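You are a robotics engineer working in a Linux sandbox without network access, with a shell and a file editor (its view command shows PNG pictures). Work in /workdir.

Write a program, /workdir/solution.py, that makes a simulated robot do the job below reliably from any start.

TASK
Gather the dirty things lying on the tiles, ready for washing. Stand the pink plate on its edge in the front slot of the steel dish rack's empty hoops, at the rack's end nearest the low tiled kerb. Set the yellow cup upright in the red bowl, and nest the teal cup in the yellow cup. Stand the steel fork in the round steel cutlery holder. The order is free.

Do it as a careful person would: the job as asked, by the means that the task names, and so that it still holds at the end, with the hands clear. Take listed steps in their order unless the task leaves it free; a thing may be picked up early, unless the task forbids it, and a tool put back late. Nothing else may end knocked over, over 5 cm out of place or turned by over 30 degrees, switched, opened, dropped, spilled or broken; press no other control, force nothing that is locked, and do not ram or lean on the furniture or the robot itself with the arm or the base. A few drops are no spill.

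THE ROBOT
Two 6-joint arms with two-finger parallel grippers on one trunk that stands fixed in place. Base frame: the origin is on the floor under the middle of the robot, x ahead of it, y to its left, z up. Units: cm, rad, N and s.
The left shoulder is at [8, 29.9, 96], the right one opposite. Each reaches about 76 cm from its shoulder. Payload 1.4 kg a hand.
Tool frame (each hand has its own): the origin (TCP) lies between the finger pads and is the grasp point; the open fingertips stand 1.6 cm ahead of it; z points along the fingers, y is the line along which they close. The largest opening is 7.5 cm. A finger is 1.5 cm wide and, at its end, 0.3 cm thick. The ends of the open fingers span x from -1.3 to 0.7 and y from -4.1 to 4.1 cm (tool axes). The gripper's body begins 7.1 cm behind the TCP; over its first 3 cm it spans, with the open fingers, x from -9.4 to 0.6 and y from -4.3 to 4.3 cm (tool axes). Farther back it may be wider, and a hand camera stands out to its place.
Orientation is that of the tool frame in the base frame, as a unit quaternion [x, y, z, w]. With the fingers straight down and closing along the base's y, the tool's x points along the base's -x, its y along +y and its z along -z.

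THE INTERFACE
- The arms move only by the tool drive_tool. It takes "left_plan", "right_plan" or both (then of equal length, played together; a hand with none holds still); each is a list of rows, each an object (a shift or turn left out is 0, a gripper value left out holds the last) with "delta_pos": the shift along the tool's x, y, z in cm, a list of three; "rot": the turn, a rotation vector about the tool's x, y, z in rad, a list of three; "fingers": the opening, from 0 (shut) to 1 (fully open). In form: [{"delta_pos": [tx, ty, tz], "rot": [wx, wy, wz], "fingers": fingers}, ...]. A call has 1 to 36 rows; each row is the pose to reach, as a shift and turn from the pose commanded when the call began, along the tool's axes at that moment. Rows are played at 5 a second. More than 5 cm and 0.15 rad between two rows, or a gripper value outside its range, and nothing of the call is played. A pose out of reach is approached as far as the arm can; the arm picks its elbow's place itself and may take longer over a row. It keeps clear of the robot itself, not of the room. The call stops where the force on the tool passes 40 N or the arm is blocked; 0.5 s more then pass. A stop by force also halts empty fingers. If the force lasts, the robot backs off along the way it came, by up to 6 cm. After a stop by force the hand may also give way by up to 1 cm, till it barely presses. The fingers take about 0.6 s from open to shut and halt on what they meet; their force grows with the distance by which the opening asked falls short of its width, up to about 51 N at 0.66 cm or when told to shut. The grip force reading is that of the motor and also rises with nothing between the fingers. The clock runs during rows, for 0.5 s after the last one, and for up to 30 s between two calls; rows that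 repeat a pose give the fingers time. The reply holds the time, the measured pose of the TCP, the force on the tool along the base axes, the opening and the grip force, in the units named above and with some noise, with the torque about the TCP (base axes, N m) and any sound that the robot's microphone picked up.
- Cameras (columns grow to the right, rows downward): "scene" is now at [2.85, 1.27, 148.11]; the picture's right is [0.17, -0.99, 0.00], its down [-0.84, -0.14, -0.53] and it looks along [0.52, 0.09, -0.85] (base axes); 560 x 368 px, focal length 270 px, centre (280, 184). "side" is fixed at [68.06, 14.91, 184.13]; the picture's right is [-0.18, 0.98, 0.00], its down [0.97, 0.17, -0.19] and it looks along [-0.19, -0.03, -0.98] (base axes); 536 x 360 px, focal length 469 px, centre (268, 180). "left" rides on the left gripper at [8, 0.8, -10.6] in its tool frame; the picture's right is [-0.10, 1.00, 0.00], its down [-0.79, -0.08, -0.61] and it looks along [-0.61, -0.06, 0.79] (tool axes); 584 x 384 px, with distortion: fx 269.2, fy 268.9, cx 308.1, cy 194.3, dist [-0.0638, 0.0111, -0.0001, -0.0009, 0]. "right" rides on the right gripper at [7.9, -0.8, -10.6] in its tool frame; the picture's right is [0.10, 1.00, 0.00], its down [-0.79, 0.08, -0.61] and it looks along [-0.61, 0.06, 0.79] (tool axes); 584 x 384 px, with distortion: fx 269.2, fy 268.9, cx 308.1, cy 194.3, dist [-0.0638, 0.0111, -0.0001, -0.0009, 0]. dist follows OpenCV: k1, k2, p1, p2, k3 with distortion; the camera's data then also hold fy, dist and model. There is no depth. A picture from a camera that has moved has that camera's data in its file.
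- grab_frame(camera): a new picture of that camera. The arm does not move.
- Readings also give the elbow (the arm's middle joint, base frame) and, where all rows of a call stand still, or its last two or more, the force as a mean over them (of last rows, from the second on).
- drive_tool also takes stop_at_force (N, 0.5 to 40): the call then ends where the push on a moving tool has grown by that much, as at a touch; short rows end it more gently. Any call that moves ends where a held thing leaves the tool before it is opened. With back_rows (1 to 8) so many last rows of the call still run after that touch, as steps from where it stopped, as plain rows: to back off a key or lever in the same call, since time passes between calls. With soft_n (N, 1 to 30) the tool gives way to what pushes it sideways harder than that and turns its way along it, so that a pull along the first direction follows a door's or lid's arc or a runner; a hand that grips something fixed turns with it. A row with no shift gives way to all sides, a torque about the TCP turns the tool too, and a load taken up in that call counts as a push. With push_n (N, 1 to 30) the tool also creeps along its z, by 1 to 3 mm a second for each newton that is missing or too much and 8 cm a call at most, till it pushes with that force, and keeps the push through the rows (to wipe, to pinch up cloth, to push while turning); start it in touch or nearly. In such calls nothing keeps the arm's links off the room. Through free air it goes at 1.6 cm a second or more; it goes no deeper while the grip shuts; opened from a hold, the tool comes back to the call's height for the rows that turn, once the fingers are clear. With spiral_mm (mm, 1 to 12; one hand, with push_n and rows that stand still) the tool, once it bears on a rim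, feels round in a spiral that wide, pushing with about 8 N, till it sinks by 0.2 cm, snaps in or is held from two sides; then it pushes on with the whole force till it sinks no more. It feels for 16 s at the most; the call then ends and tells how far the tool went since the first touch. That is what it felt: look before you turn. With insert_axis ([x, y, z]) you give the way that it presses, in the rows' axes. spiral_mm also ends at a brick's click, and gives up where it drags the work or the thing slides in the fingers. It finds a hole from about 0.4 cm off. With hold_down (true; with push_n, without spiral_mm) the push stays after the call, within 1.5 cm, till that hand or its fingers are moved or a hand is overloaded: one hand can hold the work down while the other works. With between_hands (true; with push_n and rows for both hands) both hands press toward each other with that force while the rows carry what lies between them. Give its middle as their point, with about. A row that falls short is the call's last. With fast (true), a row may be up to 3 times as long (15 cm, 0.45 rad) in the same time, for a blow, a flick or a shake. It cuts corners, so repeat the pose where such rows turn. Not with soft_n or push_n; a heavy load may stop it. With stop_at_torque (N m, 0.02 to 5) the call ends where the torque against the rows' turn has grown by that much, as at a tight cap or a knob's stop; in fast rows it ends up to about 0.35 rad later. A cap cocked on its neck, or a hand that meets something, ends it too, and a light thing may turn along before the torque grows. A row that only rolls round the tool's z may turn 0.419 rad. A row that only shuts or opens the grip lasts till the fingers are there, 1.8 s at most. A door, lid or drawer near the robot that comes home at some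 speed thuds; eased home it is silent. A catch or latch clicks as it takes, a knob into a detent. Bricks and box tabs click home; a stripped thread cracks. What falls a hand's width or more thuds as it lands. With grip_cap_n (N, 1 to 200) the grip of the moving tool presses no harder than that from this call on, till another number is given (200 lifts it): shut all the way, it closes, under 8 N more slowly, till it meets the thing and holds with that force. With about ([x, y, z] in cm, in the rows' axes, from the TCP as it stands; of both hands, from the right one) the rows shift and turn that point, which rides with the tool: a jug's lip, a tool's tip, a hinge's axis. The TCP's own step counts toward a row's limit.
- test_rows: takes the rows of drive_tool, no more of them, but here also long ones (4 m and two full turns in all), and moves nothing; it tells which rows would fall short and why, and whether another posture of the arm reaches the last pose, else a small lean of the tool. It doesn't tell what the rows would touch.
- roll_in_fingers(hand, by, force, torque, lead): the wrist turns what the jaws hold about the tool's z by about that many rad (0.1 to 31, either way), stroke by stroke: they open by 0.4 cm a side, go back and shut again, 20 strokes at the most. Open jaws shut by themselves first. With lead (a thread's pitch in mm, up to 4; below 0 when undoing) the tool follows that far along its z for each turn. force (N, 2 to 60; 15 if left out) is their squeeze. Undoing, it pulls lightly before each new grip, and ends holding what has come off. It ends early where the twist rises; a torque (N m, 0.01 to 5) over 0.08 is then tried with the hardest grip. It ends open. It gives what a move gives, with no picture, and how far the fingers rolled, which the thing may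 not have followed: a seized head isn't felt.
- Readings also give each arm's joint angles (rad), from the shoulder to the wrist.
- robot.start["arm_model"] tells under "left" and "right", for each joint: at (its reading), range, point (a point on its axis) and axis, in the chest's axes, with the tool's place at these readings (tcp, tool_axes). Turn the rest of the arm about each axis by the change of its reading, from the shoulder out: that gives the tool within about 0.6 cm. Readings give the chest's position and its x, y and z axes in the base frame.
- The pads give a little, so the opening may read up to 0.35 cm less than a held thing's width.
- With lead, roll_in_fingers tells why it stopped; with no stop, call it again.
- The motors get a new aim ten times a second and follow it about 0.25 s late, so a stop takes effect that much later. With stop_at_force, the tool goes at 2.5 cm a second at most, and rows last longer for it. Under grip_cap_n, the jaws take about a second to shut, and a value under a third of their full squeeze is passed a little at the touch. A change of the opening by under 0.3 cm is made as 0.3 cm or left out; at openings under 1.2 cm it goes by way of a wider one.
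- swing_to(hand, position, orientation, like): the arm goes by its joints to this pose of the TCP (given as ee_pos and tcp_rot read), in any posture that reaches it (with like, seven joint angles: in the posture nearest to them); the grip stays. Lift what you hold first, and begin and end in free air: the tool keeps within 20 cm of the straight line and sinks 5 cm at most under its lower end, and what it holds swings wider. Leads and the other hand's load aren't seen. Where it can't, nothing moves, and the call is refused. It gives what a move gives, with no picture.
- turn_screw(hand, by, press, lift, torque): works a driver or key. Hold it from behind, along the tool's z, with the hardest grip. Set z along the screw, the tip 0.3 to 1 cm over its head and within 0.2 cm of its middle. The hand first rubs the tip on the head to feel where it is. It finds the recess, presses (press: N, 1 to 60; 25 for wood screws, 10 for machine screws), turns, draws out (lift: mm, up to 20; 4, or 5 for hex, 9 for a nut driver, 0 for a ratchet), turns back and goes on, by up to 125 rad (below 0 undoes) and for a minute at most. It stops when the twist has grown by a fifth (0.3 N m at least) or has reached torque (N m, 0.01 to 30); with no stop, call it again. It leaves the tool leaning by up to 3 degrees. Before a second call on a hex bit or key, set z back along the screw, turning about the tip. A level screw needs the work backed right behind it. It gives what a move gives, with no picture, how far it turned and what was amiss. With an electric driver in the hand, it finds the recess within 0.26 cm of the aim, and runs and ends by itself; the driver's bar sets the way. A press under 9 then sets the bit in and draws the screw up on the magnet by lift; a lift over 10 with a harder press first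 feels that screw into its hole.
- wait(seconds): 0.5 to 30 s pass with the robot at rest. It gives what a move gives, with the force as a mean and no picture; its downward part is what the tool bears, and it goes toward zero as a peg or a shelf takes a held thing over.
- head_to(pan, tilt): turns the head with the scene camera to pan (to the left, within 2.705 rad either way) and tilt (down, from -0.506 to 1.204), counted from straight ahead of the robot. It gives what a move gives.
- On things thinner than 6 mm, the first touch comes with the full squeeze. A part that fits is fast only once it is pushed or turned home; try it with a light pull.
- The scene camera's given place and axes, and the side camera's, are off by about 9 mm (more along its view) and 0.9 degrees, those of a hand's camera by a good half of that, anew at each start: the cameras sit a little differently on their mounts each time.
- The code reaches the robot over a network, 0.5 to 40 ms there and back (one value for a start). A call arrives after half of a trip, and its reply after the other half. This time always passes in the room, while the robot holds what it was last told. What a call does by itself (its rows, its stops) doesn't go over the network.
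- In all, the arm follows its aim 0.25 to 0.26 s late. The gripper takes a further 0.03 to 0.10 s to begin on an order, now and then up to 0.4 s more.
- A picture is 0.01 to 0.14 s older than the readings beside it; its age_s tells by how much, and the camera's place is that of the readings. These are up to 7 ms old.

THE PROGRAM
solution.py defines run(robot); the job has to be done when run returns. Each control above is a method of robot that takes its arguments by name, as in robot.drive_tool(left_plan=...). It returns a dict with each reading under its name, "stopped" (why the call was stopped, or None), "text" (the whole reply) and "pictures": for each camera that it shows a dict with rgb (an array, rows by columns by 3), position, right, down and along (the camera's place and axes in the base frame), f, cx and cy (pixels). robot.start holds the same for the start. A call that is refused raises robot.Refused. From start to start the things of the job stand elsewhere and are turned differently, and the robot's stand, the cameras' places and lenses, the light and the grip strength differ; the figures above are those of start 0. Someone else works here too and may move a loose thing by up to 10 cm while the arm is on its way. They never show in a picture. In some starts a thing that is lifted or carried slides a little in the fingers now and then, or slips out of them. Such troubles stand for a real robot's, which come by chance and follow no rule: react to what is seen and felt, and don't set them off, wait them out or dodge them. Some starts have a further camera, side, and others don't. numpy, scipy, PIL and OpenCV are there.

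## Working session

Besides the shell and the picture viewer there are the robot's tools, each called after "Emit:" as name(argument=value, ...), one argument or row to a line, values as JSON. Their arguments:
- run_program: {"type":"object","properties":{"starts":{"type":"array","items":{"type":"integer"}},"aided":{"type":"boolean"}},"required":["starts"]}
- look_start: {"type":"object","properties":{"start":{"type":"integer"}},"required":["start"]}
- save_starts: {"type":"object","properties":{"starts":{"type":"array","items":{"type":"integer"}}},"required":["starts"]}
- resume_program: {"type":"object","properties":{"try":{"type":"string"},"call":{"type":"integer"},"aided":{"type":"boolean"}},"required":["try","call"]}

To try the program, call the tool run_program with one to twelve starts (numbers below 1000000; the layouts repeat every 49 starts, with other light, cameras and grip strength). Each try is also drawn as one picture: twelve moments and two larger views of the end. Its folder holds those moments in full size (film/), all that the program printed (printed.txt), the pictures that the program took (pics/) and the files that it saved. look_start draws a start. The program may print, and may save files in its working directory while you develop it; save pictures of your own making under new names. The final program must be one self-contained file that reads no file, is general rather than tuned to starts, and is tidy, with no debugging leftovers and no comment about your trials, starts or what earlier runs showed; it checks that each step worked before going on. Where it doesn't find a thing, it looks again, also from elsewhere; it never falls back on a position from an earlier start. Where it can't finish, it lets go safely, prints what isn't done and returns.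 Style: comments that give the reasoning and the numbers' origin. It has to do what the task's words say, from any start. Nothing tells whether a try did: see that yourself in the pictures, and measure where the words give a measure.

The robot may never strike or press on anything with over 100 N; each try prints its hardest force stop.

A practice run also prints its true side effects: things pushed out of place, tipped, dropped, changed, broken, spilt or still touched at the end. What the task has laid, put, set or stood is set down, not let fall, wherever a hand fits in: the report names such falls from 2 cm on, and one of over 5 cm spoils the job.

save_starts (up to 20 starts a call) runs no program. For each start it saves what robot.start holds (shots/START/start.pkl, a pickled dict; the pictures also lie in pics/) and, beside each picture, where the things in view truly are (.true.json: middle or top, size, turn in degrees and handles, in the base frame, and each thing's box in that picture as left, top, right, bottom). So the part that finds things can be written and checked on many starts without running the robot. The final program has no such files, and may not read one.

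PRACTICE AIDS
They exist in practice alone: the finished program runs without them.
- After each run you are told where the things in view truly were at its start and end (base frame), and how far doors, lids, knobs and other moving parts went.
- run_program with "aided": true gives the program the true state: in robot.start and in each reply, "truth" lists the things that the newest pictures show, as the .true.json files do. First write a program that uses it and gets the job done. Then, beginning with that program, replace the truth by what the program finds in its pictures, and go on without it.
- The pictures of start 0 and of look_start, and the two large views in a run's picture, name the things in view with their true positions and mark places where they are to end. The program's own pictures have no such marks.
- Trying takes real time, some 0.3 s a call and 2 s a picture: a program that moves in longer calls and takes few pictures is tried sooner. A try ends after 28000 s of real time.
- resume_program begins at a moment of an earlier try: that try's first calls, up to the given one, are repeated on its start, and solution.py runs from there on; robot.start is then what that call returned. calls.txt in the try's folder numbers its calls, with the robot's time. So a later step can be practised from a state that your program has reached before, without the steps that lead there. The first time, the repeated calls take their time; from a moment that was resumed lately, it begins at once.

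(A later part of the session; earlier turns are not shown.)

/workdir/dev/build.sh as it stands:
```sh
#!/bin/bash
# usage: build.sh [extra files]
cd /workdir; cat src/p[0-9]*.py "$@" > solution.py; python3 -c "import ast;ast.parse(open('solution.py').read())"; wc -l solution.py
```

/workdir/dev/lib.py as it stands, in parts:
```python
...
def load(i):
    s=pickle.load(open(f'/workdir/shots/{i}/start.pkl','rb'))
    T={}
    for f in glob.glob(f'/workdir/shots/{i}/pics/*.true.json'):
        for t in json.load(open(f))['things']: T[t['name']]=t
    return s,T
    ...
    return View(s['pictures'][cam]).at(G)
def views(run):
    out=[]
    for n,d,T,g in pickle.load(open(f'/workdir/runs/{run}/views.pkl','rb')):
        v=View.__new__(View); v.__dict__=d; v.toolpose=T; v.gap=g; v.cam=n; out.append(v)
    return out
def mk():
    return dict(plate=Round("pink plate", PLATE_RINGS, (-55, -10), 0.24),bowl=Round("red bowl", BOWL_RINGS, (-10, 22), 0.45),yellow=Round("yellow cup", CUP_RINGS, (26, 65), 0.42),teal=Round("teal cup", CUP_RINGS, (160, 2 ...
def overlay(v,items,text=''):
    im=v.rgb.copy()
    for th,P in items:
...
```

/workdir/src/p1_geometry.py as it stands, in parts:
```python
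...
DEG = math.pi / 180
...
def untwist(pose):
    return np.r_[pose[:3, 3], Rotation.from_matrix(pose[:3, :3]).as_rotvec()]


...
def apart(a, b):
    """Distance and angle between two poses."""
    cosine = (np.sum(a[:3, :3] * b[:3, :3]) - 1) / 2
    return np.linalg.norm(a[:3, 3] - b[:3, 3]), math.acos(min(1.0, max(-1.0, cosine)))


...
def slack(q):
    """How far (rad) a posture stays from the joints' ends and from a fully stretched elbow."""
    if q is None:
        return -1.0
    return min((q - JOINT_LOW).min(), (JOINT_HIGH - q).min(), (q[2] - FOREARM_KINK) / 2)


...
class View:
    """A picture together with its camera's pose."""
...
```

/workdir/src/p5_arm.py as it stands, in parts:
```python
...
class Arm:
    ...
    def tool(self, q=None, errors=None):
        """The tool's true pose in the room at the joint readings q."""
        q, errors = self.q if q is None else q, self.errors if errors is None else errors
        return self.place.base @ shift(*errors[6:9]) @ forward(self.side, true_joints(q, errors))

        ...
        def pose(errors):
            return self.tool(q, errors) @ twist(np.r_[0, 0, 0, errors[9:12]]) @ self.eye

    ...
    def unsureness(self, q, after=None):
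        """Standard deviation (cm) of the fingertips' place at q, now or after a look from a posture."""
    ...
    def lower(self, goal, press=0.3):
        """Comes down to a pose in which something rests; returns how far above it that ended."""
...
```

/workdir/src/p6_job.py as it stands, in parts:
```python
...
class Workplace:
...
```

View /workdir/start0/pics/000_scene.png

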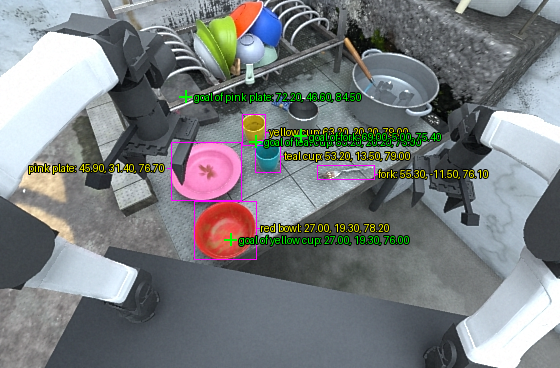

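View /workdir/start0/pics/000_side.png

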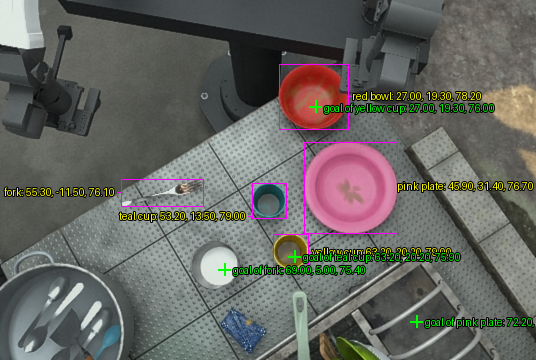

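```bash
cd /workdir; cat > dev/dbg.py <<'EOF'


# ---- experiment helpers ----
import pickle, time, traceback
np.set_printoptions(precision=2,suppress=True,linewidth=170)
_log=open('log.txt','w'); _views=[]
def log(*a): print(*a,file=_log,flush=True)
_print=print
def print(*a,**k):
    _print(*a,**k)
    if 'file' not in k: log('PRINT',*a)
def desc(P):
    return f"{P[:3,3]} z-axis {P[:3,2]} tilt {math.degrees(math.acos(max(-1,min(1,P[2,2])))):.1f}"
def _save(name,v,T,gap,place):
    d=dict(v.__dict__); d.pop('grey')
    with open('views.pkl','ab') as f: pickle.dump((name,d,T,gap,{t.name:t.pose for t in place.things},[(a.thing and a.thing.name,a.held,a.tool()) for a in place.arms]),f)
    _views.append(name); return len(_views)-1
_look=Arm.look
def _look2(self):
    v=_look(self); k=_save(self.name,v,self.tool(),self.gap,self.place); log('  look',k,self.name,'sd %.2f'%self.unsureness(self.q)); return v
Arm.look=_look2
_ov=Workplace.overview
def _ov2(self):
    v=_ov(self); log('  overview',_save('scene',v,None,None,self)); return v
Workplace.overview=_ov2
def _notes(r): return [l for l in r['text'].split('\n') if any(w in l.lower() for w in('reach','sound','heard','thud','micro','left the'))] or ''
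_play=Arm.play
def _play2(self,path,*a,**k):
    goal=self.tool(path[-1]); n=len(path)
    try: _play(self,path,*a,**k)
    finally:
        r=self.place.reading; T=self.tool()
        log(f"   t={r['t']:.1f} {self.name} {n} rows at",T[:3,3],'err',T[:3,3]-goal[:3,3],'%.1f deg'%(apart(T,goal)[1]/DEG),'F',np.array(r[self.name+'_force']),'gap',self.gap,r[self.name+'_grasp_force'],'slack %.2f'%slack(self.q),r['stopped'] or '',_notes(r))
Arm.play=_play2
_fing=Arm.fingers
def _fing2(self,gap,**k):
    _fing(self,gap,**k); r=self.place.reading; log(f"   t={r['t']:.1f} fingers",gap,'->',self.gap,r[self.name+'_grasp_force'],self.tool()[:3,3],'F',np.array(r[self.name+'_force']),r['stopped'] or '',_notes(r))
Arm.fingers=_fing2
def _wrap(cls,name,after=None):
    f=getattr(cls,name)
    def g(self,*a,**k):
        t0=time.process_time(); log(f'>{name}',*[getattr(x,'name','') for x in a])
        try: r=f(self,*a,**k)
        except Trouble as t: log(f'!{name}:',t); raise
        if after: after(self,r,*a)
        if time.process_time()-t0>3: log(f'<{name} cpu {time.process_time()-t0:.0f}s')
        return r
    setattr(cls,name,g)
def _sv(self,r):
    for t in self.things: log('    ',t.name,None if t.pose is None else (t.pose[:3,3].round(1).tolist(),round(math.atan2(t.pose[1,0],t.pose[0,0])/DEG),round(math.acos(min(1,t.pose[2,2]))/DEG)),'PLACED' if t in self.placed else '')
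_wrap(Workplace,'survey',_sv)
for _n in 'calibrate set_yellow nest_teal rack_plate stand_fork reach_for lift let_go back_out recover'.split(): _wrap(Job,_n)
_wrap(Job,'refit',lambda s,r,v,t:log('     ->',t.pose[:3,3],round(math.atan2(t.pose[1,0],t.pose[0,0])/DEG)))
_wrap(Job,'look_in_hand',lambda s,r,a:log('     held',untwist(a.held)[:3],a.held[:3,2],a.held[:3,0]))
_run=run
def run(robot):
    try: _run(robot)
    except BaseException: log(traceback.format_exc()); raise
EOF
python3 - <<'EOF'
import re
s=open('/workdir/dev/lib.py').read()
a=s.index('def views(run):'); b=s.index('def mk():')
s=s[:a]+'''def views(run):
    out=[]; f=open(glob.glob(f'/workdir/runs/{run}*/views.pkl')[0],'rb')
    while True:
        try: L=pickle.load(f)
        except EOFError: return out
        for n,d,T,g,*more in (L if isinstance(L,list) else [L]):
            v=View.__new__(View); v.__dict__=d; v.toolpose=T; v.gap=g; v.cam=n; v.more=more
            v.grey=np.log(cv2.cvtColor(v.rgb,cv2.COLOR_RGB2GRAY).astype(np.float32)+12); out.append(v)
'''+s[b:]
open('/workdir/dev/lib.py','w').write(s)
EOF
dev/build.sh dev/dbg.py
```

```text
1449 solution.py
```

Emit:
run_program(
  starts=[1],
  aided=true,
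)

```text
start 1: the program ran to its end; ended at 414 s after 200 calls; force stops 0; side effects: none; picture: runs/010_start1/film.png
truly, at the start (base frame, cm): pink plate middle [49.1, 15.3, 76.7], turned -1.0 degrees; left front plate slot top [75.4, 11.5, 84.5], turned -86.0 degrees; yellow cup middle [49.0, -10.8, 79.0], turned -73.0 degrees; dirty bowl top [24.5, 21.1, 76.0], turned 96.0 degrees; teal cup middle [38.6, -5.5, 79.0], turned 5.0 degrees; dirty cup top [49.0, -10.8, 75.6], turned -73.0 degrees; fork middle [24.9, -14.4, 76.1], turned 134.0 degrees; spoon holder top [47.0, -23.2, 75.4], turned 1.0 degrees; steel spoon holder middle [47.0, -23.2, 80.8], turned 1.0 degrees; red bowl middle [24.5, 21.1, 78.2], turned 96.0 degrees; steel wok turner middle [53.0, -49.5, 85.1], turned -153.0 degrees; big wash pot middle [44.5, -53.9, 81.3], turned -99.0 degrees; blue scouring sponge middle [62.0, -20.8, 75.9]; small white bowl middle [77.3, -14.0, 92.6], turned 15.0 degrees; mint green pan middle [76.0, -13.5, 88.8], turned 157.0 degrees
truly, at the end (base frame, cm): pink plate middle [76.7, 11.4, 94.4], turned 106.0 degrees; left front plate slot top [75.4, 11.5, 84.5], turned -86.0 degrees; yellow cup middle [24.3, 21.9, 80.0], turned -142.0 degrees; dirty bowl top [24.5, 21.1, 76.0], turned 96.0 degrees; teal cup middle [24.3, 21.9, 84.5], turned -39.0 degrees; dirty cup top [24.3, 21.9, 76.6], turned -142.0 degrees; fork middle [40.7, -26.7, 76.1], turned 84.0 degrees; spoon holder top [47.1, -23.3, 75.4], turned 2.0 degrees; red bowl middle [24.5, 21.1, 78.2], turned 96.0 degrees; big wash pot middle [44.5, -53.9, 81.3], turned -99.0 degrees; steel wok turner middle [53.0, -49.5, 85.1], turned -153.0 degrees
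truly, parts that move: blue tap lever turns from 0 (shut) to 90 (open) degrees: 0 at the start, 0 to 0 on the way, 0 at the end
yellow cup: the yellow cup is not where it was
pink plate: the pink plate is not where it was
pink plate: the pink plate is not where it was
pink plate: the pink plate is not where it was
fork: the cutlery holder is not where it was
fork: the cutlery holder is not where it was
fork: the right arm was stopped: stopped in row 1 (right hand): the held thing left the tool; the commanded pose is now the measured one
fork: the right arm was stopped: stopped in row 13 (right hand): the held thing left the tool; the commanded pose is now the measured one
fork: no arm can take the fork and bring it to its place
Not done: fork
```

View /workdir/runs/010_start1/film.png

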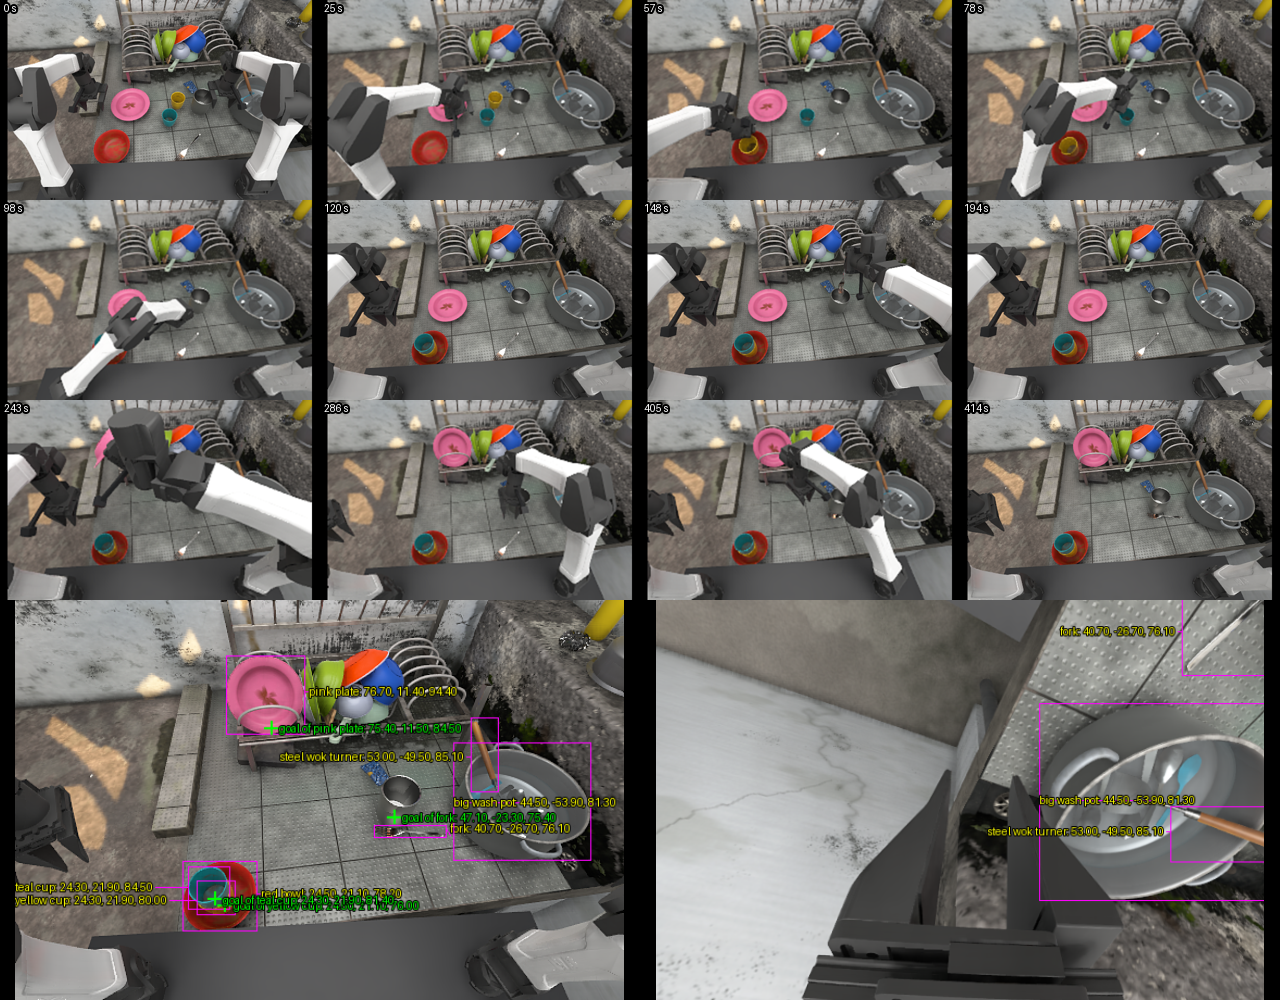

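```bash
cd /workdir; ls runs/010_start1 runs/010_start1/film; cut -c1-210 runs/010_start1/log.txt | head -230
```

```text
runs/010_start1:
calls.txt
film
film.png
log.txt
pics
printed.txt
solution.py
views.pkl

runs/010_start1/film:
00_0s.png
01_25s.png
02_57s.png
03_78s.png
04_98s.png
05_120s.png
06_148s.png
07_194s.png
08_243s.png
09_286s.png
10_405s.png
11_414s.png
>survey
   t=6.0 left 15 rows at [-59.66  43.28 102.3 ] err [ 0.1   0.27 -0.01] 0.4 deg F [ 1.7 -0.5 -0.8] gap 7.5 0.1 slack 0.09  
   t=10.1 right 17 rows at [-68.41 -55.67 102.25] err [-0.06  0.05 -0.06] 0.9 deg F [-0.7  4.5 -4.4] gap 7.5 0.0 slack 0.09  
  overview 0
     red bowl ([-50.1, 13.4, 75.0], 0, 0) 
     teal cup ([-37.9, -14.3, 75.0], 0, 0) 
     yellow cup ([-27.9, -20.3, 75.0], 0, 0) 
     pink plate ([-26.0, 5.8, 75.0], 0, 0) 
     cutlery holder ([-30.8, -32.6, 75.0], 0, 0) 
     fork ([-52.6, -21.7, 75.0], 130, 0) 
>set_yellow
>calibrate left 
   t=18.8 left 34 rows at [-34.67 -11.    90.  ] err [-0.19 -0.08  0.27] 0.4 deg F [-6.9  7.3 -1.1] gap 7.5 0.0 slack 0.15  
  look 1 left sd 0.27
   t=26.8 left 30 rows at [-39.02  -2.57  87.56] err [ 0.07 -0.05  0.  ] 0.2 deg F [ 2.6 -3.2 -0.7] gap 7.5 0.0 slack 0.85  
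  look 2 left sd 0.24
   t=30.4 left 14 rows at [-44.67 -14.03  94.27] err [0.2  0.23 0.69] 1.7 deg F [-6.4  7.6 -3.1] gap 7.5 0.1 slack 0.50  
  look 3 left sd 0.17
   t=32.2 left 5 rows at [-42.16  -5.58  86.41] err [ 0.04 -0.06 -0.41] 1.3 deg F [ 4.2 -5.5  0.4] gap 7.5 0.0 slack 0.92  
  look 4 left sd 0.15
>reach_for left yellow cup 
   t=34.4 left 8 rows at [-24.82 -18.58  88.69] err [ 0.1  -0.05  0.99] 1.5 deg F [-8.   5.7 -2.1] gap 4.0 0.0 slack 0.46  
  look 5 left sd 0.24
>refit  yellow cup
!refit: the yellow cup is not where it was
!reach_for: the yellow cup is not where it was
!set_yellow: the yellow cup is not where it was
PRINT yellow cup: the yellow cup is not where it was
>recover
>back_out left
   t=36.0 left 5 rows at [-26.75 -15.3   92.07] err [ 0.18 -0.26 -0.98] 0.9 deg F [ 5.5 -5.6 -2.4] gap 4.0 0.1 slack 0.54  
   t=36.7 left 1 rows at [-27.08 -14.93  93.15] err [-0.15  0.11  0.1 ] 0.2 deg F [ 5.5 -4.6  0.3] gap 4.0 0.0 slack 0.55  
>survey
   t=40.0 left 14 rows at [-47.68  18.87 102.62] err [ 0.17 -0.03  0.38] 0.5 deg F [ 3.9 -1.7  2.4] gap 4.0 0.1 slack 0.07  
  overview 6
     red bowl ([-50.1, 13.4, 75.0], 0, 0) 
     teal cup ([-37.9, -14.2, 75.0], 0, 0) 
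     yellow cup ([-27.9, -20.3, 75.0], 0, 0) 
     pink plate ([-26.0, 5.8, 75.0], 0, 0) 
     cutlery holder ([-30.8, -32.6, 75.0], 0, 0) 
     fork ([-52.6, -21.6, 75.0], 130, 0) 
>set_yellow
>calibrate left 
>reach_for left yellow cup 
   t=44.4 left 16 rows at [-26.88 -16.46  88.15] err [0.16 0.45 0.45] 0.4 deg F [ 6.1 -5.2  2.7] gap 4.0 0.1 slack 0.28  
  look 7 left sd 0.18
>refit  yellow cup
     -> [-28.31 -20.06  75.42] 0
   t=45.5 left 3 rows at [-27.24 -16.63  85.71] err [ 0.16  0.05 -0.12] 0.1 deg F [ 7.  -6.1  1.4] gap 4.0 0.1 slack 0.32  
   t=46.7 left 3 rows at [-27.3  -16.73  83.11] err [ 0.1  -0.06  0.48] 0.6 deg F [ 2.7 -1.4  1.9] gap 4.0 0.1 slack 0.37  
   t=49.2 fingers 0 -> 0.42 24.3 [-27.35 -16.69  82.91] F [-2.4  3.3  1.4]  
>lift left yellow cup 
   t=50.7 left 5 rows at [-27.52 -16.49  87.04] err [-0.18  0.2  -0.87] 1.1 deg F [-8.3  9.7 -2.8] gap 0.41 24.0 slack 0.30  
   t=54.4 left 16 rows at [-46.69  13.26  94.05] err [-0.09 -0.18 -0.15] 0.8 deg F [ 2.5 -1.1  2. ] gap 0.41 24.4 slack 0.56  
>look_in_hand left
  look 8 left sd 0.19
     held [ 3.84 -3.17  6.89] [-0.48 -0.01 -0.88] [-0.85  0.26  0.46]
>refit  red bowl
     -> [-50.15  13.57  75.2 ] 0
   t=56.6 left 8 rows at [-46.75  13.3   85.82] err [ 0.17 -0.21  0.26] 1.3 deg F [0.1 0.3 2.4] gap 0.41 23.8 slack 0.56  
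   t=57.4 left 1 rows at [-46.88  13.41  85.56] err [ 0.04 -0.1  -0.  ] 0.5 deg F [-2.5 -0.5  0.3] gap 0.41 24.1 slack 0.56  
   t=58.5 left 3 rows at [-46.94  13.51  84.07] err [-0.03  0.01  0.31] 0.1 deg F [-3.7 -0.4  4.1] gap 0.41 24.1 slack 0.52  
>let_go left 
   t=60.0 fingers 2.5 -> 2.52 0.0 [-46.93  13.51  84.11] F [-0.6  0.2 -0.4]  
>back_out left
   t=61.5 left 5 rows at [-47.32  16.5   88.54] err [-0.44  0.11 -0.83] 1.3 deg F [-0.1 -1.1 -1.5] gap 2.52 0.1 slack 0.65  
   t=62.2 left 1 rows at [-46.76  16.43  89.39] err [0.12 0.04 0.02] 0.4 deg F [ 0.4 -1.  -1.9] gap 2.52 0.0 slack 0.66  
>survey
   t=66.0 left 16 rows at [-47.45  25.38 102.33] err [-0.01 -0.13  0.12] 0.7 deg F [-3.4 -0.6 -3.1] gap 2.52 0.2 slack 0.09  
  overview 9
     red bowl ([-50.1, 13.4, 75.0], 0, 0) 
     teal cup ([-38.0, -14.2, 75.0], 0, 0) 
     yellow cup ([-50.0, 13.6, 76.0], 0, 0) PLACED
     pink plate ([-26.0, 5.8, 75.0], 0, 0) 
     cutlery holder ([-30.6, -32.6, 75.0], 0, 0) 
     fork ([-52.6, -21.6, 75.0], 130, 0) 
>nest_teal
>calibrate left 
>reach_for left teal cup 
   t=70.5 left 17 rows at [-36.17 -10.74  88.11] err [0.08 0.43 0.41] 0.2 deg F [-3.   3.3  0.6] gap 4.01 0.1 slack 0.58  
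  look 10 left sd 0.11
>refit  teal cup
     -> [-38.33 -13.89  75.53] 0
   t=71.4 left 2 rows at [-36.22 -11.16  86.31] err [ 0.36 -0.3   0.38] 0.7 deg F [0.2 0.9 1.4] gap 4.01 0.1 slack 0.60  
   t=72.2 left 1 rows at [-36.62 -10.87  85.6 ] err [-0.05 -0.02 -0.33] 0.4 deg F [ 3.7 -3.4  0.5] gap 4.01 0.1 slack 0.61  
   t=72.9 left 1 rows at [-36.7  -10.87  85.59] err [-0.12 -0.02 -0.34] 0.4 deg F [ 2.5 -2.2  0.4] gap 4.01 0.0 slack 0.61  
   t=73.6 left 1 rows at [-36.57 -10.85  85.65] err [ 0.01  0.01 -0.28] 0.5 deg F [ 0.9 -0.1  0.4] gap 4.01 0.1 slack 0.61  
   t=74.7 left 3 rows at [-36.45 -11.06  83.69] err [ 0.12 -0.2   0.96] 1.0 deg F [0.2 0.4 3.9] gap 4.01 0.0 slack 0.64  
   t=78.1 fingers 0 -> 0.37 23.4 [-36.5  -10.89  83.42] F [-1.6  2.   0.5]  
>lift left teal cup 
   t=79.6 left 5 rows at [-36.76 -10.57  86.97] err [-0.26  0.32 -1.45] 2.0 deg F [ 0.3 -0.7 -2.8] gap 0.39 23.9 slack 0.60  
   t=82.6 left 12 rows at [-46.26  14.29  94.58] err [ 0.31 -0.2   0.38] 1.1 deg F [ 3.1 -2.8  2.5] gap 0.39 23.8 slack 0.59  
>look_in_hand left
  look 11 left sd 0.17
     held [ 2.15 -3.25  7.93] [-0.29 -0.03 -0.96] [-0.83  0.5   0.24]
>refit  yellow cup
     -> [-50.23  13.69  76.51] 0
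   t=83.6 left 2 rows at [-46.95  14.81  93.59] err [ 0.   -0.04  0.16] 1.0 deg F [-2.4  1.7 -1.7] gap 0.39 24.7 slack 0.57  
   t=85.3 left 6 rows at [-46.93  14.86  89.12] err [0.03 0.01 0.29] 0.5 deg F [-1.1  0.3  2.9] gap 0.39 24.6 slack 0.70  
>let_go left 
   t=86.4 fingers 2.5 -> 2.48 0.2 [-47.02  14.85  89.07] F [0.4 0.8 2. ]  
>back_out left
   t=88.1 left 6 rows at [-47.64  16.81  94.05] err [-0.3   0.19 -0.75] 1.7 deg F [ 0.7 -1.9 -3.7] gap 2.48 0.0 slack 0.49  
   t=88.8 left 1 rows at [-47.3   16.71  94.84] err [0.04 0.08 0.04] 0.5 deg F [ 2.2  0.2 -1.7] gap 2.48 0.0 slack 0.48  
>survey
   t=93.0 left 18 rows at [-50.87  34.43 102.17] err [ 0.11 -0.3  -0.03] 1.6 deg F [ 1.  -0.6  0.8] gap 2.48 0.0 slack 0.09  
  overview 12
     red bowl ([-50.2, 13.4, 75.0], 0, 0) 
     teal cup ([-50.0, 14.2, 80.5], 0, 0) PLACED
     yellow cup ([-50.2, 13.4, 76.0], 0, 0) PLACED
     pink plate ([-26.0, 5.8, 75.0], 0, 0) 
     cutlery holder ([-30.6, -32.6, 75.0], 0, 0) 
     fork ([-52.2, -22.3, 75.0], 130, 0) 
>rack_plate
>calibrate left 
>reach_for left pink plate 
   t=98.4 left 22 rows at [-37.05  -3.2   83.1 ] err [0.21 0.4  0.04] 0.9 deg F [ 1.5 -4.9 -0.3] gap 2.99 0.0 slack 0.32  
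  look 13 left sd 0.13
>refit  pink plate
!refit: the pink plate is not where it was
!reach_for: the pink plate is not where it was
!rack_plate: the pink plate is not where it was
PRINT pink plate: the pink plate is not where it was
>recover
>back_out left
   t=99.8 left 4 rows at [-39.4   -5.43  84.94] err [ 0.28  0.11 -0.  ] 0.6 deg F [ 1.  -0.4  0.6] gap 2.99 0.0 slack 0.10  
>survey
   t=103.7 left 17 rows at [-47.44  25.27 102.02] err [ 0.02 -0.2  -0.14] 0.9 deg F [ 5.3 -1.6  3.7] gap 2.99 0.1 slack 0.09  
  overview 14
     red bowl ([-50.2, 13.4, 75.0], 0, 0) 
     teal cup ([-50.0, 14.2, 80.5], 0, 0) PLACED
     yellow cup ([-50.2, 13.4, 76.0], 0, 0) PLACED
     pink plate ([-26.0, 5.8, 75.0], 0, 0) 
     cutlery holder ([-30.8, -32.6, 75.0], 0, 0) 
     fork ([-52.7, -21.7, 75.0], 130, 0) 
>rack_plate
>calibrate left 
>reach_for left pink plate 
   t=107.7 left 16 rows at [-37.31  -3.46  83.73] err [-0.05  0.14  0.67] 0.7 deg F [-0.6  1.5  1.5] gap 2.99 0.1 slack 0.30  
  look 15 left sd 0.12
>refit  pink plate
!refit: the pink plate is not where it was
!reach_for: the pink plate is not where it was
!rack_plate: the pink plate is not where it was
PRINT pink plate: the pink plate is not where it was
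>recover
>back_out left
   t=109.1 left 4 rows at [-39.76  -5.9   85.65] err [ 0.25 -0.12  0.11] 1.0 deg F [ 0.4  2.9 -0.4] gap 2.99 0.0 slack 0.08  
>survey
   t=112.2 left 13 rows at [-49.04  15.57 101.73] err [-0.05 -0.18 -0.41] 0.9 deg F [ 2.7 -0.3  2.1] gap 2.99 0.1 slack 0.09  
  overview 16
     red bowl ([-50.2, 13.4, 75.0], 0, 0) 
     teal cup ([-50.0, 14.2, 80.5], 0, 0) PLACED
     yellow cup ([-50.2, 13.4, 76.0], 0, 0) PLACED
     pink plate ([-26.0, 5.8, 75.0], 0, 0) 
     cutlery holder ([-30.6, -32.6, 75.0], 0, 0) 
     fork ([-52.8, -21.6, 75.0], 130, 0) 
>rack_plate
>calibrate left 
>reach_for left pink plate 
   t=115.5 left 12 rows at [-37.43  -3.65  83.46] err [-0.17 -0.06  0.4 ] 0.9 deg F [0.6 1.7 0.4] gap 2.99 0.2 slack 0.31  
  look 17 left sd 0.11
>refit  pink plate
!refit: the pink plate is not where it was
!reach_for: the pink plate is not where it was
!rack_plate: the pink plate is not where it was
PRINT pink plate: the pink plate is not where it was
>recover
>back_out left
   t=116.8 left 4 rows at [-39.9   -5.91  85.49] err [0.24 0.02 0.17] 1.3 deg F [-1.3  6.   0.6] gap 2.99 0.1 slack 0.10  
>survey
   t=120.4 left 15 rows at [-47.23  21.97 102.  ] err [ 0.13 -0.18 -0.13] 0.8 deg F [ 3.3 -0.6  1.9] gap 2.99 0.1 slack 0.08  
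  overview 18
     red bowl ([-50.2, 13.4, 75.0], 0, 0) 
     teal cup ([-50.0, 14.2, 80.5], 0, 0) PLACED
     yellow cup ([-50.2, 13.4, 76.0], 0, 0) PLACED
     pink plate ([-26.0, 5.8, 75.0], 0, 0) 
     cutlery holder ([-30.8, -32.6, 75.0], 0, 0) 
     fork ([-52.6, -21.7, 75.0], 129, 0) 
>stand_fork
>calibrate right 
   t=126.8 right 24 rows at [-39.76 -21.51  87.82] err [ 0.1  -0.43  0.32] 1.1 deg F [-4.4 -1.3  0.3] gap 7.5 0.1 slack 0.88  
  look 19 right sd 0.26
   t=129.7 right 9 rows at [-40.07 -14.47  85.18] err [ 0.23  0.06 -0.4 ] 0.5 deg F [ 3.4  3.1 -2.2] gap 7.5 0.3 slack 0.55  
  look 20 right sd 0.21
   t=133.4 right 15 rows at [-42.25 -22.76  91.14] err [-0.12  0.08  0.38] 1.5 deg F [-3.6 -2.9 -2.5] gap 7.5 0.1 slack 0.49  
  look 21 right sd 0.17
>reach_for right fork 
   t=136.6 right 12 rows at [-53.23 -20.94  83.54] err [-0.05  0.01 -0.11] 0.9 deg F [ 0.4 -0.3 -1.7] gap 3.16 0.0 slack 0.74  
  look 22 right sd 0.16
>refit  fork
     -> [-52.57 -21.72  75.  ] 129
   t=138.7 right 7 rows at [-49.68 -25.37  78.95] err [-0.22  0.12  0.3 ] 0.9 deg F [-2.8  0.4  0.5] gap 3.16 0.0 slack 0.77  
   t=139.4 right 1 rows at [-49.44 -25.42  78.62] err [ 0.03  0.07 -0.03] 0.3 deg F [-2.   0.   0.8] gap 3.16 0.1 slack 0.78  
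   t=140.7 right 4 rows at [-48.83 -25.43  76.54] err [0.63 0.06 0.49] 0.8 deg F [-1.   0.6  6.4] gap 3.16 0.1 slack 0.78  
   t=141.8 fingers 0 -> 0.92 57.2 [-49.46 -25.76  76.5 ] F [-0.6 -1.1  4.3]  
>lift right fork 
   t=143.4 right 5 rows at [-49.59 -25.68  80.52] err [-0.12  0.08 -0.98] 0.3 deg F [ 1.8 -0.2 -2.8] gap 0.92 57.4 slack 0.80  
   t=147.5 right 18 rows at [-28.03 -32.31 103.53] err [-0.06  0.29  0.  ] 1.0 deg F [4.4 2.7 2.7] gap 0.92 58.1 slack 0.89  
  overview 23
  look 24 right sd 0.24
>refit  cutlery holder
!refit: the cutlery holder is not where it was
!stand_fork: the cutlery holder is not where it was
PRINT fork: the cutlery holder is not where it was
>recover
   t=151.8 right 18 rows at [-48.57 -26.18  80.63] err [ 0.9  -0.42  0.11] 2.4 deg F [-2.5 -0.7  1.8] gap 0.92 58.3 slack 0.82  
   t=153.6 right 6 rows at [-49.2  -25.7   76.52] err [0.27 0.06 0.3 ] 0.7 deg F [ 0.1 -0.3  3.9] gap 0.92 58.0 slack 0.78  
   t=155.1 fingers 3 -> 3.01 0.2 [-49.08 -25.61  76.6 ] F [0.8 0.1 0.5]  
>back_out right
   t=156.8 right 6 rows at [-48.86 -26.7   81.52] err [-0.75  0.17 -0.86] 2.0 deg F [-0.6  0.5 -2.6] gap 3.01 0.0 slack 0.81  
   t=157.5 right 1 rows at [-48.01 -26.95  82.45] err [ 0.1  -0.08  0.06] 0.2 deg F [-2.5  0.9 -2. ] gap 3.01 0.0 slack 0.80  
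>survey
   t=161.3 right 16 rows at [-65.96 -55.06 101.84] err [ 0.19 -0.03 -0.21] 1.2 deg F [ 0.5 -0.4 -1.3] gap 3.01 0.0 slack 0.09  
  overview 25
     red bowl ([-50.2, 13.4, 75.0], 0, 0) 
     teal cup ([-50.0, 14.2, 80.5], 0, 0) PLACED
     yellow cup ([-50.2, 13.4, 76.0], 0, 0) PLACED
     pink plate ([-26.0, 5.8, 75.0], 0, 0) 
     cutlery holder ([-30.6, -32.6, 75.0], 0, 0) 
     fork ([-52.3, -21.7, 75.0], 128, 0) 
>stand_fork
>calibrate right 
>reach_for right fork 
   t=166.6 right 17 rows at [-52.92 -21.3   83.66] err [-0.08 -0.36  0.01] 1.0 deg F [ 1.7  0.7 -0.1] gap 3.32 0.1 slack 0.73  
  look 26 right sd 0.13
>refit  fork
     -> [-52.03 -22.14  75.  ] 128
   t=168.6 right 7 rows at [-49.57 -25.81  78.46] err [-0.56  0.18 -0.19] 0.8 deg F [-3.6  0.3  1.6] gap 3.32 0.1 slack 0.78  
   t=169.3 right 1 rows at [-48.84 -25.97  78.65] err [ 0.18  0.03 -0.  ] 0.2 deg F [-4.7 -0.2  2.1] gap 3.32 0.0 slack 0.80  
```

```bash
cd /workdir; cut -c1-230 runs/010_start1/log.txt | sed -n 230,420p | grep -v "^     [rty]"
```

```text
   t=169.3 right 1 rows at [-48.84 -25.97  78.65] err [ 0.18  0.03 -0.  ] 0.2 deg F [-4.7 -0.2  2.1] gap 3.32 0.0 slack 0.80  
   t=170.7 right 4 rows at [-48.59 -25.9   76.53] err [0.42 0.09 0.48] 0.7 deg F [-2.9 -1.1  6.1] gap 3.32 0.2 slack 0.78  
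   t=171.8 fingers 0 -> 0.94 58.3 [-48.98 -26.12  76.47] F [-0.5 -0.8  4.3]  
>lift right fork 
   t=173.3 right 5 rows at [-49.21 -26.17  80.62] err [-0.22 -0.06 -0.84] 0.2 deg F [ 1.3 -0.3 -3.3] gap 0.94 58.2 slack 0.81  
   t=179.1 right 26 rows at [-27.76 -32.65 103.3 ] err [ 0.01 -0.05 -0.24] 1.3 deg F [5.6 1.1 1. ] gap 0.94 58.3 slack 0.89  
  overview 27
  look 28 right sd 0.22
>refit  cutlery holder
!refit: the cutlery holder is not where it was
!stand_fork: the cutlery holder is not where it was
PRINT fork: the cutlery holder is not where it was
>recover
   t=185.0 right 26 rows at [-47.99 -26.37  80.66] err [ 1.   -0.26  0.17] 2.3 deg F [ 0.1 -0.6  2.6] gap 0.94 58.0 slack 0.83  
   t=186.7 right 6 rows at [-48.92 -25.93  76.5 ] err [0.07 0.18 0.31] 0.5 deg F [ 0.1 -1.2  5.4] gap 0.94 57.5 slack 0.78  
   t=188.2 fingers 3 -> 3.03 0.1 [-48.59 -25.77  76.62] F [ 0.4 -1.1 -0.1]  
>back_out right
   t=189.7 right 5 rows at [-48.6  -27.    81.66] err [-0.91  0.09 -0.75] 2.1 deg F [ 2.1  0.  -3.5] gap 3.03 0.1 slack 0.82  
   t=190.4 right 1 rows at [-47.53 -27.14  82.53] err [ 0.16 -0.05  0.13] 0.2 deg F [ 4.1  1.7 -2.8] gap 3.03 0.1 slack 0.80  
>survey
   t=194.2 right 16 rows at [-65.95 -55.13 101.88] err [ 0.15 -0.02 -0.19] 0.9 deg F [ 1.1  1.  -2.5] gap 3.03 0.0 slack 0.09  
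  overview 29
     pink plate ([-26.0, 5.8, 75.0], 0, 0) 
     cutlery holder ([-30.6, -32.6, 75.0], 0, 0) 
     fork ([-52.3, -21.7, 75.0], 128, 0) 
>stand_fork
>calibrate right 
>reach_for right fork 
   t=200.7 right 17 rows at [-52.93 -21.13  83.64] err [-0.04 -0.17 -0.  ] 0.9 deg F [-0.4 -1.   1.8] gap 3.03 0.1 slack 0.72  
  look 30 right sd 0.12
>refit  fork
     -> [-51.99 -21.96  75.  ] 128
   t=202.8 right 7 rows at [-49.49 -25.79  78.65] err [-0.51  0.02  0.  ] 0.6 deg F [-2.7  0.1  1.4] gap 3.03 0.1 slack 0.78  
   t=203.5 right 1 rows at [-48.87 -25.76  78.65] err [0.11 0.04 0.01] 0.2 deg F [-2.4  0.2  1.2] gap 3.03 0.0 slack 0.80  
   t=204.8 right 4 rows at [-48.51 -25.72  76.5 ] err [0.47 0.09 0.45] 0.5 deg F [-0.2  1.4  3. ] gap 3.03 0.1 slack 0.79  
   t=205.9 fingers 0 -> 0.92 58.1 [-48.85 -25.92  76.45] F [0.1 0.5 5. ]  
>lift right fork 
   t=207.4 right 5 rows at [-49.1  -25.95  80.46] err [-0.25 -0.03 -0.99] 0.1 deg F [ 1.2 -0.2 -2.4] gap 1.05 0.0 slack 0.82  
   t=208.5 right 26 rows at [-48.99 -25.94  81.14] err [-21.22   6.66 -22.39] 91.1 deg F [ 0.4 -0.1  0.2] gap 0.0 41.6 slack 0.83 stopped in row 1 (right hand): the held thing left the tool; the commanded pose is now the measured 
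!stand_fork: the right arm was stopped: stopped in row 1 (right hand): the held thing left the tool; the commanded pose is now the measured one
PRINT fork: the right arm was stopped: stopped in row 1 (right hand): the held thing left the tool; the commanded pose is now the measured one
>recover
   t=209.6 fingers 3 -> 2.99 0.0 [-48.99 -25.94  81.14] F [-0.2 -0.9  0. ]  
>back_out right
   t=211.2 right 5 rows at [-48.29 -27.    86.59] err [-0.31  0.13 -0.34] 0.9 deg F [-1.4  0.4 -2.7] gap 2.99 0.1 slack 0.61  
>survey
   t=214.8 right 15 rows at [-65.87 -55.17 102.18] err [ 0.2  -0.02  0.12] 0.9 deg F [-1.6  3.9 -2.7] gap 2.99 0.0 slack 0.08  
  overview 31
     pink plate ([-26.1, 5.8, 75.0], 0, 0) 
     cutlery holder ([-30.6, -32.6, 75.0], 0, 0) 
     fork ([-52.0, -22.1, 75.0], 129, 0) 
>rack_plate
>calibrate right 
   t=223.2 right 36 rows at [-38.26 -13.33  90.79] err [-0.31 -0.13  0.03] 0.3 deg F [-1.2 -2.4 -0.3] gap 2.99 0.1 slack 0.28  
  look 32 right sd 0.17
   t=224.5 right 3 rows at [-37.08  -9.59  89.06] err [ 0.06  0.04 -0.57] 1.0 deg F [8.6 6.5 1.4] gap 2.99 0.1 slack 0.56  
  look 33 right sd 0.14
>reach_for right pink plate 
   t=229.1 right 20 rows at [-37.31  -3.59  83.58] err [-0.01  0.02  0.52] 0.8 deg F [-0.2 -1.7  4.3] gap 2.99 0.0 slack 0.54  
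  look 34 right sd 0.19
>refit  pink plate
     -> [-26.1    5.44  75.59] 0
   t=230.3 right 3 rows at [-36.27  -2.99  80.14] err [-0.17 -0.03 -0.19] 0.4 deg F [-1.1 -1.4  3.3] gap 2.99 0.0 slack 0.47  
   t=231.0 right 1 rows at [-36.08  -2.85  80.25] err [ 0.02  0.1  -0.08] 0.3 deg F [-1.4 -0.4  0. ] gap 2.99 0.0 slack 0.48  
   t=232.9 right 7 rows at [-32.42   0.05  78.63] err [0.13 0.03 0.66] 1.0 deg F [-2.5 -3.5  5.3] gap 2.99 0.1 slack 0.54  
   t=234.0 fingers 0 -> 0.56 57.9 [-32.41   0.11  78.63] F [-1.1 -1.7  2.9]  
>lift right pink plate 
   t=235.5 right 5 rows at [-32.63  -0.13  81.85] err [-0.22 -0.24 -1.78] 2.6 deg F [ 2.5  2.8 -3.3] gap 0.56 57.7 slack 0.58  
>look_in_hand right
  look 35 right sd 0.16
     held [-0.59 -0.76  9.79] [-0.05 -0.89 -0.45] [ 0.    0.45 -0.89]
   t=245.4 right 40 rows at [-13.63  -0.55 111.79] err [0.07 0.55 0.6 ] 0.4 deg F [-8.4 -6.6 -3.9] gap 0.44 58.2 slack 0.15  
>look_in_hand right
  look 36 right sd 0.22
     held [-0.35 -0.58  9.81] [-0.05 -0.93 -0.38] [-0.    0.38 -0.93]
   t=246.5 right 3 rows at [-13.44  -1.39 111.89] err [-0.03 -0.02  0.13] 0.2 deg F [-6.8 -4.  -3.3] gap 0.44 58.5 slack 0.13  
   t=248.2 right 6 rows at [-12.27  -1.36 107.65] err [-0.03 -0.    0.38] 0.4 deg F [-0.9  0.   1.4] gap 0.44 58.0 slack 0.13  
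   t=249.0 right 1 rows at [-12.25  -1.28 107.12] err [-0.01  0.08 -0.14] 0.2 deg F [-9.4 -5.7 -3. ] gap 0.44 58.0 slack 0.14  
   t=250.7 right 6 rows at [-10.89  -1.33 102.91] err [0.18 0.03 0.15] 0.3 deg F [-4.8 -2.6 -0.1] gap 0.44 58.2 slack 0.14  
   t=252.0 right 4 rows at [-10.31  -1.2  100.37] err [0.12 0.17 0.41] 0.7 deg F [0.1 0.6 2.2] gap 0.44 58.0 slack 0.15  
   t=253.1 fingers 2.0 -> 2.06 0.3 [-10.27  -1.3  100.27] F [-1.8 -0.2  0.4]  
>let_go right 
   t=254.2 fingers 4.5 -> 4.56 0.4 [-10.27  -1.3  100.27] F [-2.6 -1.2  0.3]  
   t=255.7 right 5 rows at [ -8.42  -1.47 102.25] err [-0.11  0.05 -0.22] 0.2 deg F [-4.5 -3.3  1.5] gap 4.56 0.3 slack 0.21  
   t=257.3 right 5 rows at [ -6.32  -1.75 104.2 ] err [ 0.02  0.01 -0.02] 0.2 deg F [-13.3  -7.9  -2.3] gap 4.56 0.1 slack 0.28  
   t=258.8 right 5 rows at [ -4.31  -2.01 105.29] err [ 0.06 -0.02 -0.06] 0.3 deg F [-7.5 -5.4 -0.6] gap 4.56 0.1 slack 0.26  
   t=260.3 right 5 rows at [ -2.06  -2.77 107.11] err [ 0.31 -0.55  1.06] 1.5 deg F [-9.6 -6.1 -0.1] gap 4.56 0.0 slack 0.10  
   t=261.2 right 2 rows at [ -2.35  -1.92 105.46] err [ 0.02  0.3  -0.58] 0.3 deg F [4.5 3.  0.6] gap 4.56 0.1 slack 0.12  
>back_out right
   t=262.9 right 6 rows at [ -8.12  -2.59 103.54] err [ 0.16  0.16 -1.65] 1.7 deg F [ 7.6  4.8 -1. ] gap 4.56 0.0 slack 0.39  
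   t=263.8 right 2 rows at [ -8.33  -2.84 105.79] err [-0.05 -0.09  0.6 ] 0.6 deg F [ 7.4  5.2 -0.9] gap 4.56 0.1 slack 0.39  
>survey
   t=271.9 right 32 rows at [-66.64 -54.98 102.32] err [-0.41  0.21  0.24] 1.1 deg F [ 1.  -2.7  3.3] gap 4.56 0.0 slack 0.09  
  overview 37
>calibrate left 
   t=275.6 left 15 rows at [-15.33  13.13  96.23] err [-0.23  0.36  0.14] 0.9 deg F [-7.1  1.1 -1.4] gap 2.99 0.1 slack 0.72  
  look 38 left sd 0.13
   t=280.4 left 21 rows at [-50.24  34.86 101.86] err [ 0.7  0.1 -0.3] 1.3 deg F [-0.5 -1.2 -1. ] gap 2.99 0.0 slack 0.10  
>calibrate right 
   t=286.4 right 26 rows at [-46.13 -22.06  94.17] err [0.02 0.16 0.35] 1.3 deg F [-5.6 -2.5 -1.9] gap 4.56 0.1 slack 0.17  
  look 39 right sd 0.10
   t=292.7 right 27 rows at [-65.99 -55.3  102.67] err [ 0.21 -0.1   0.6 ] 1.5 deg F [ 0.3 -0.7  1.4] gap 4.56 0.0 slack 0.08  
>calibrate left 
   t=295.6 left 12 rows at [-51.17  10.46  98.28] err [ 0.02  0.03 -0.03] 0.8 deg F [ 2.4 -1.4 -0.3] gap 2.99 0.0 slack 0.26  
  look 40 left sd 0.12
   t=296.8 left 3 rows at [-48.98  15.71 101.94] err [-0.03 -0.06 -0.23] 0.6 deg F [-1.2 -0.5 -2.5] gap 2.99 0.1 slack 0.09  
>calibrate left 
   t=298.4 left 5 rows at [-36.36   9.17  97.  ] err [-0.07  0.33  0.43] 0.4 deg F [-6.1  3.  -2.7] gap 2.99 0.1 slack 0.56  
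  look 41 left sd 0.10
   t=300.6 left 8 rows at [-46.98  25.35 102.1 ] err [ 0.4  -0.21 -0.1 ] 0.3 deg F [1.6 0.6 0. ] gap 2.99 0.2 slack 0.09  
>calibrate right 
   t=308.1 right 34 rows at [-32.61 -29.91  93.97] err [-0.33  0.37  0.21] 1.4 deg F [-9.4 -1.1 -2. ] gap 4.56 0.1 slack 0.19  
  look 42 right sd 0.12
   t=315.9 right 34 rows at [-65.43 -55.62 102.24] err [ 0.65 -0.54  0.21] 1.3 deg F [ 1.2 -1.3  2.6] gap 4.56 0.1 slack 0.10  
     pink plate ([1.7, 1.1, 95.8], -8, 72) PLACED
     cutlery holder ([-30.8, -32.6, 75.0], 0, 0) 
     fork ([-51.5, -22.7, 75.0], 127, 0) 
>stand_fork
>calibrate right 
>reach_for right fork 
   t=325.2 right 29 rows at [-52.19 -21.52  83.9 ] err [-0.17  0.46  0.25] 1.2 deg F [ 1.  -0.8  0.2] gap 3.25 0.0 slack 0.74  
  look 43 right sd 0.10
>refit  fork
     -> [-51.68 -22.45  75.  ] 128
   t=327.3 right 7 rows at [-49.33 -26.15  78.56] err [-0.7   0.13 -0.09] 1.4 deg F [-2.1  0.6  0.9] gap 3.25 0.1 slack 0.80  
   t=328.1 right 1 rows at [-48.74 -26.3   78.63] err [-0.11 -0.03 -0.02] 0.3 deg F [-2.6  0.6  1. ] gap 3.25 0.0 slack 0.81  
   t=329.4 right 4 rows at [-48.06 -26.31  76.51] err [ 0.57 -0.04  0.46] 1.0 deg F [-1.8 -0.2  6.3] gap 3.25 0.2 slack 0.80  
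   t=330.5 fingers 0 -> 0.94 58.1 [-48.69 -26.66  76.45] F [ 0.2 -1.1  4.8]  
>lift right fork 
   t=332.0 right 5 rows at [-48.64 -26.63  80.48] err [ 0.05  0.03 -0.97] 0.5 deg F [ 0.3 -0.6 -3.1] gap 0.94 57.7 slack 0.83  
   t=335.2 right 22 rows at [-34.48 -29.81  98.04] err [-6.5   2.79 -5.49] 36.5 deg F [ 0.7 -0.4 -1.9] gap 0.0 39.5 slack 0.81 stopped in row 13 (right hand): the held thing left the tool; the commanded pose is now the measured on
!stand_fork: the right arm was stopped: stopped in row 13 (right hand): the held thing left the tool; the commanded pose is now the measured one
PRINT fork: the right arm was stopped: stopped in row 13 (right hand): the held thing left the tool; the commanded pose is now the measured one
>recover
   t=336.3 fingers 3 -> 2.99 0.0 [-34.52 -29.81  98.03] F [ 0.  -0.1  0.6]  
>survey
   t=340.7 right 18 rows at [-66.04 -55.02 101.99] err [ 0.02  0.1  -0.04] 0.4 deg F [ 0.1  2.7 -2.8] gap 2.99 0.0 slack 0.09  
  overview 44
>calibrate left 
   t=344.9 left 16 rows at [-16.58  14.33  96.33] err [-0.22  0.36  0.24] 0.8 deg F [ 2.3 -0.6  1.2] gap 2.99 0.0 slack 0.76  
  look 45 left sd 0.11
   t=349.9 left 22 rows at [-52.41  37.6  101.97] err [ 0.7   0.27 -0.23] 1.4 deg F [3.1 1.2 0.8] gap 2.99 0.1 slack 0.10  
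>calibrate right 
   t=355.9 right 26 rows at [-46.28 -22.11  94.17] err [-0.13  0.11  0.35] 0.8 deg F [-2.1 -2.2  0.1] gap 2.99 0.0 slack 0.18  
  look 46 right sd 0.08
   t=362.4 right 27 rows at [-65.83 -55.14 102.42] err [ 0.23 -0.01  0.4 ] 1.2 deg F [ 1.6 -2.3  2.9] gap 2.99 0.1 slack 0.09  
>calibrate left 
   t=365.6 left 13 rows at [-50.85  10.4   98.4 ] err [ 0.35 -0.03  0.1 ] 1.5 deg F [ 1.9 -1.1  1.3] gap 2.99 0.0 slack 0.26  
  look 47 left sd 0.10
   t=368.8 left 12 rows at [-50.79  34.75 101.78] err [ 0.14 -0.07 -0.42] 1.0 deg F [ 1.3  1.7 -0.1] gap 2.99 0.0 slack 0.10  
>calibrate left 
   t=372.0 left 13 rows at [-36.34   9.03  97.28] err [-0.05  0.19  0.71] 0.9 deg F [-5.5  1.9 -1.4] gap 2.99 0.0 slack 0.56  
  look 48 left sd 0.08
   t=374.8 left 11 rows at [-48.61  32.08 102.08] err [ 0.59  0.13 -0.14] 0.8 deg F [3.5 1.3 1.5] gap 2.99 0.0 slack 0.10  
>calibrate right 
   t=382.5 right 34 rows at [-32.52 -30.3   93.91] err [-0.24 -0.02  0.15] 1.4 deg F [2.7 0.3 0.7] gap 2.99 0.0 slack 0.19  
  look 49 right sd 0.10
   t=390.2 right 34 rows at [-65.6  -55.1  102.46] err [ 0.41 -0.03  0.45] 1.2 deg F [ 1.5 -0.9  2.3] gap 2.99 0.0 slack 0.08  
>calibrate right 
   t=393.5 right 13 rows at [-46.66 -40.17  93.54] err [-0.5   0.12 -0.27] 0.3 deg F [-2.8  0.8 -0.6] gap 2.99 0.0 slack 0.19  
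  look 50 right sd 0.10
   t=397.0 right 13 rows at [-65.94 -54.98 102.06] err [0.04 0.06 0.06] 0.8 deg F [-2.4  2.6 -3.5] gap 2.99 0.1 slack 0.08  
>calibrate right 
   t=405.1 right 36 rows at [-37.53 -13.39  94.48] err [ 0.42 -0.19  0.73] 1.5 deg F [4.1 3.3 1.8] gap 2.99 0.0 slack 0.14  
  look 51 right sd 0.10
   t=413.5 right 36 rows at [-65.32 -55.37 102.58] err [ 0.66 -0.32  0.58] 1.6 deg F [ 1.2 -1.9  1.9] gap 2.99 0.0 slack 0.08  
     pink plate None 
     cutlery holder ([-30.6, -32.6, 75.0], 0, 0) 
     fork ([-37.6, -35.3, 75.0], 79, 0) 
<survey cpu 4s
>stand_fork
!stand_fork: no arm can take the fork and bring it to its place
PRINT fork: no arm can take the fork and bring it to its place
>recover
>survey
  overview 52
```

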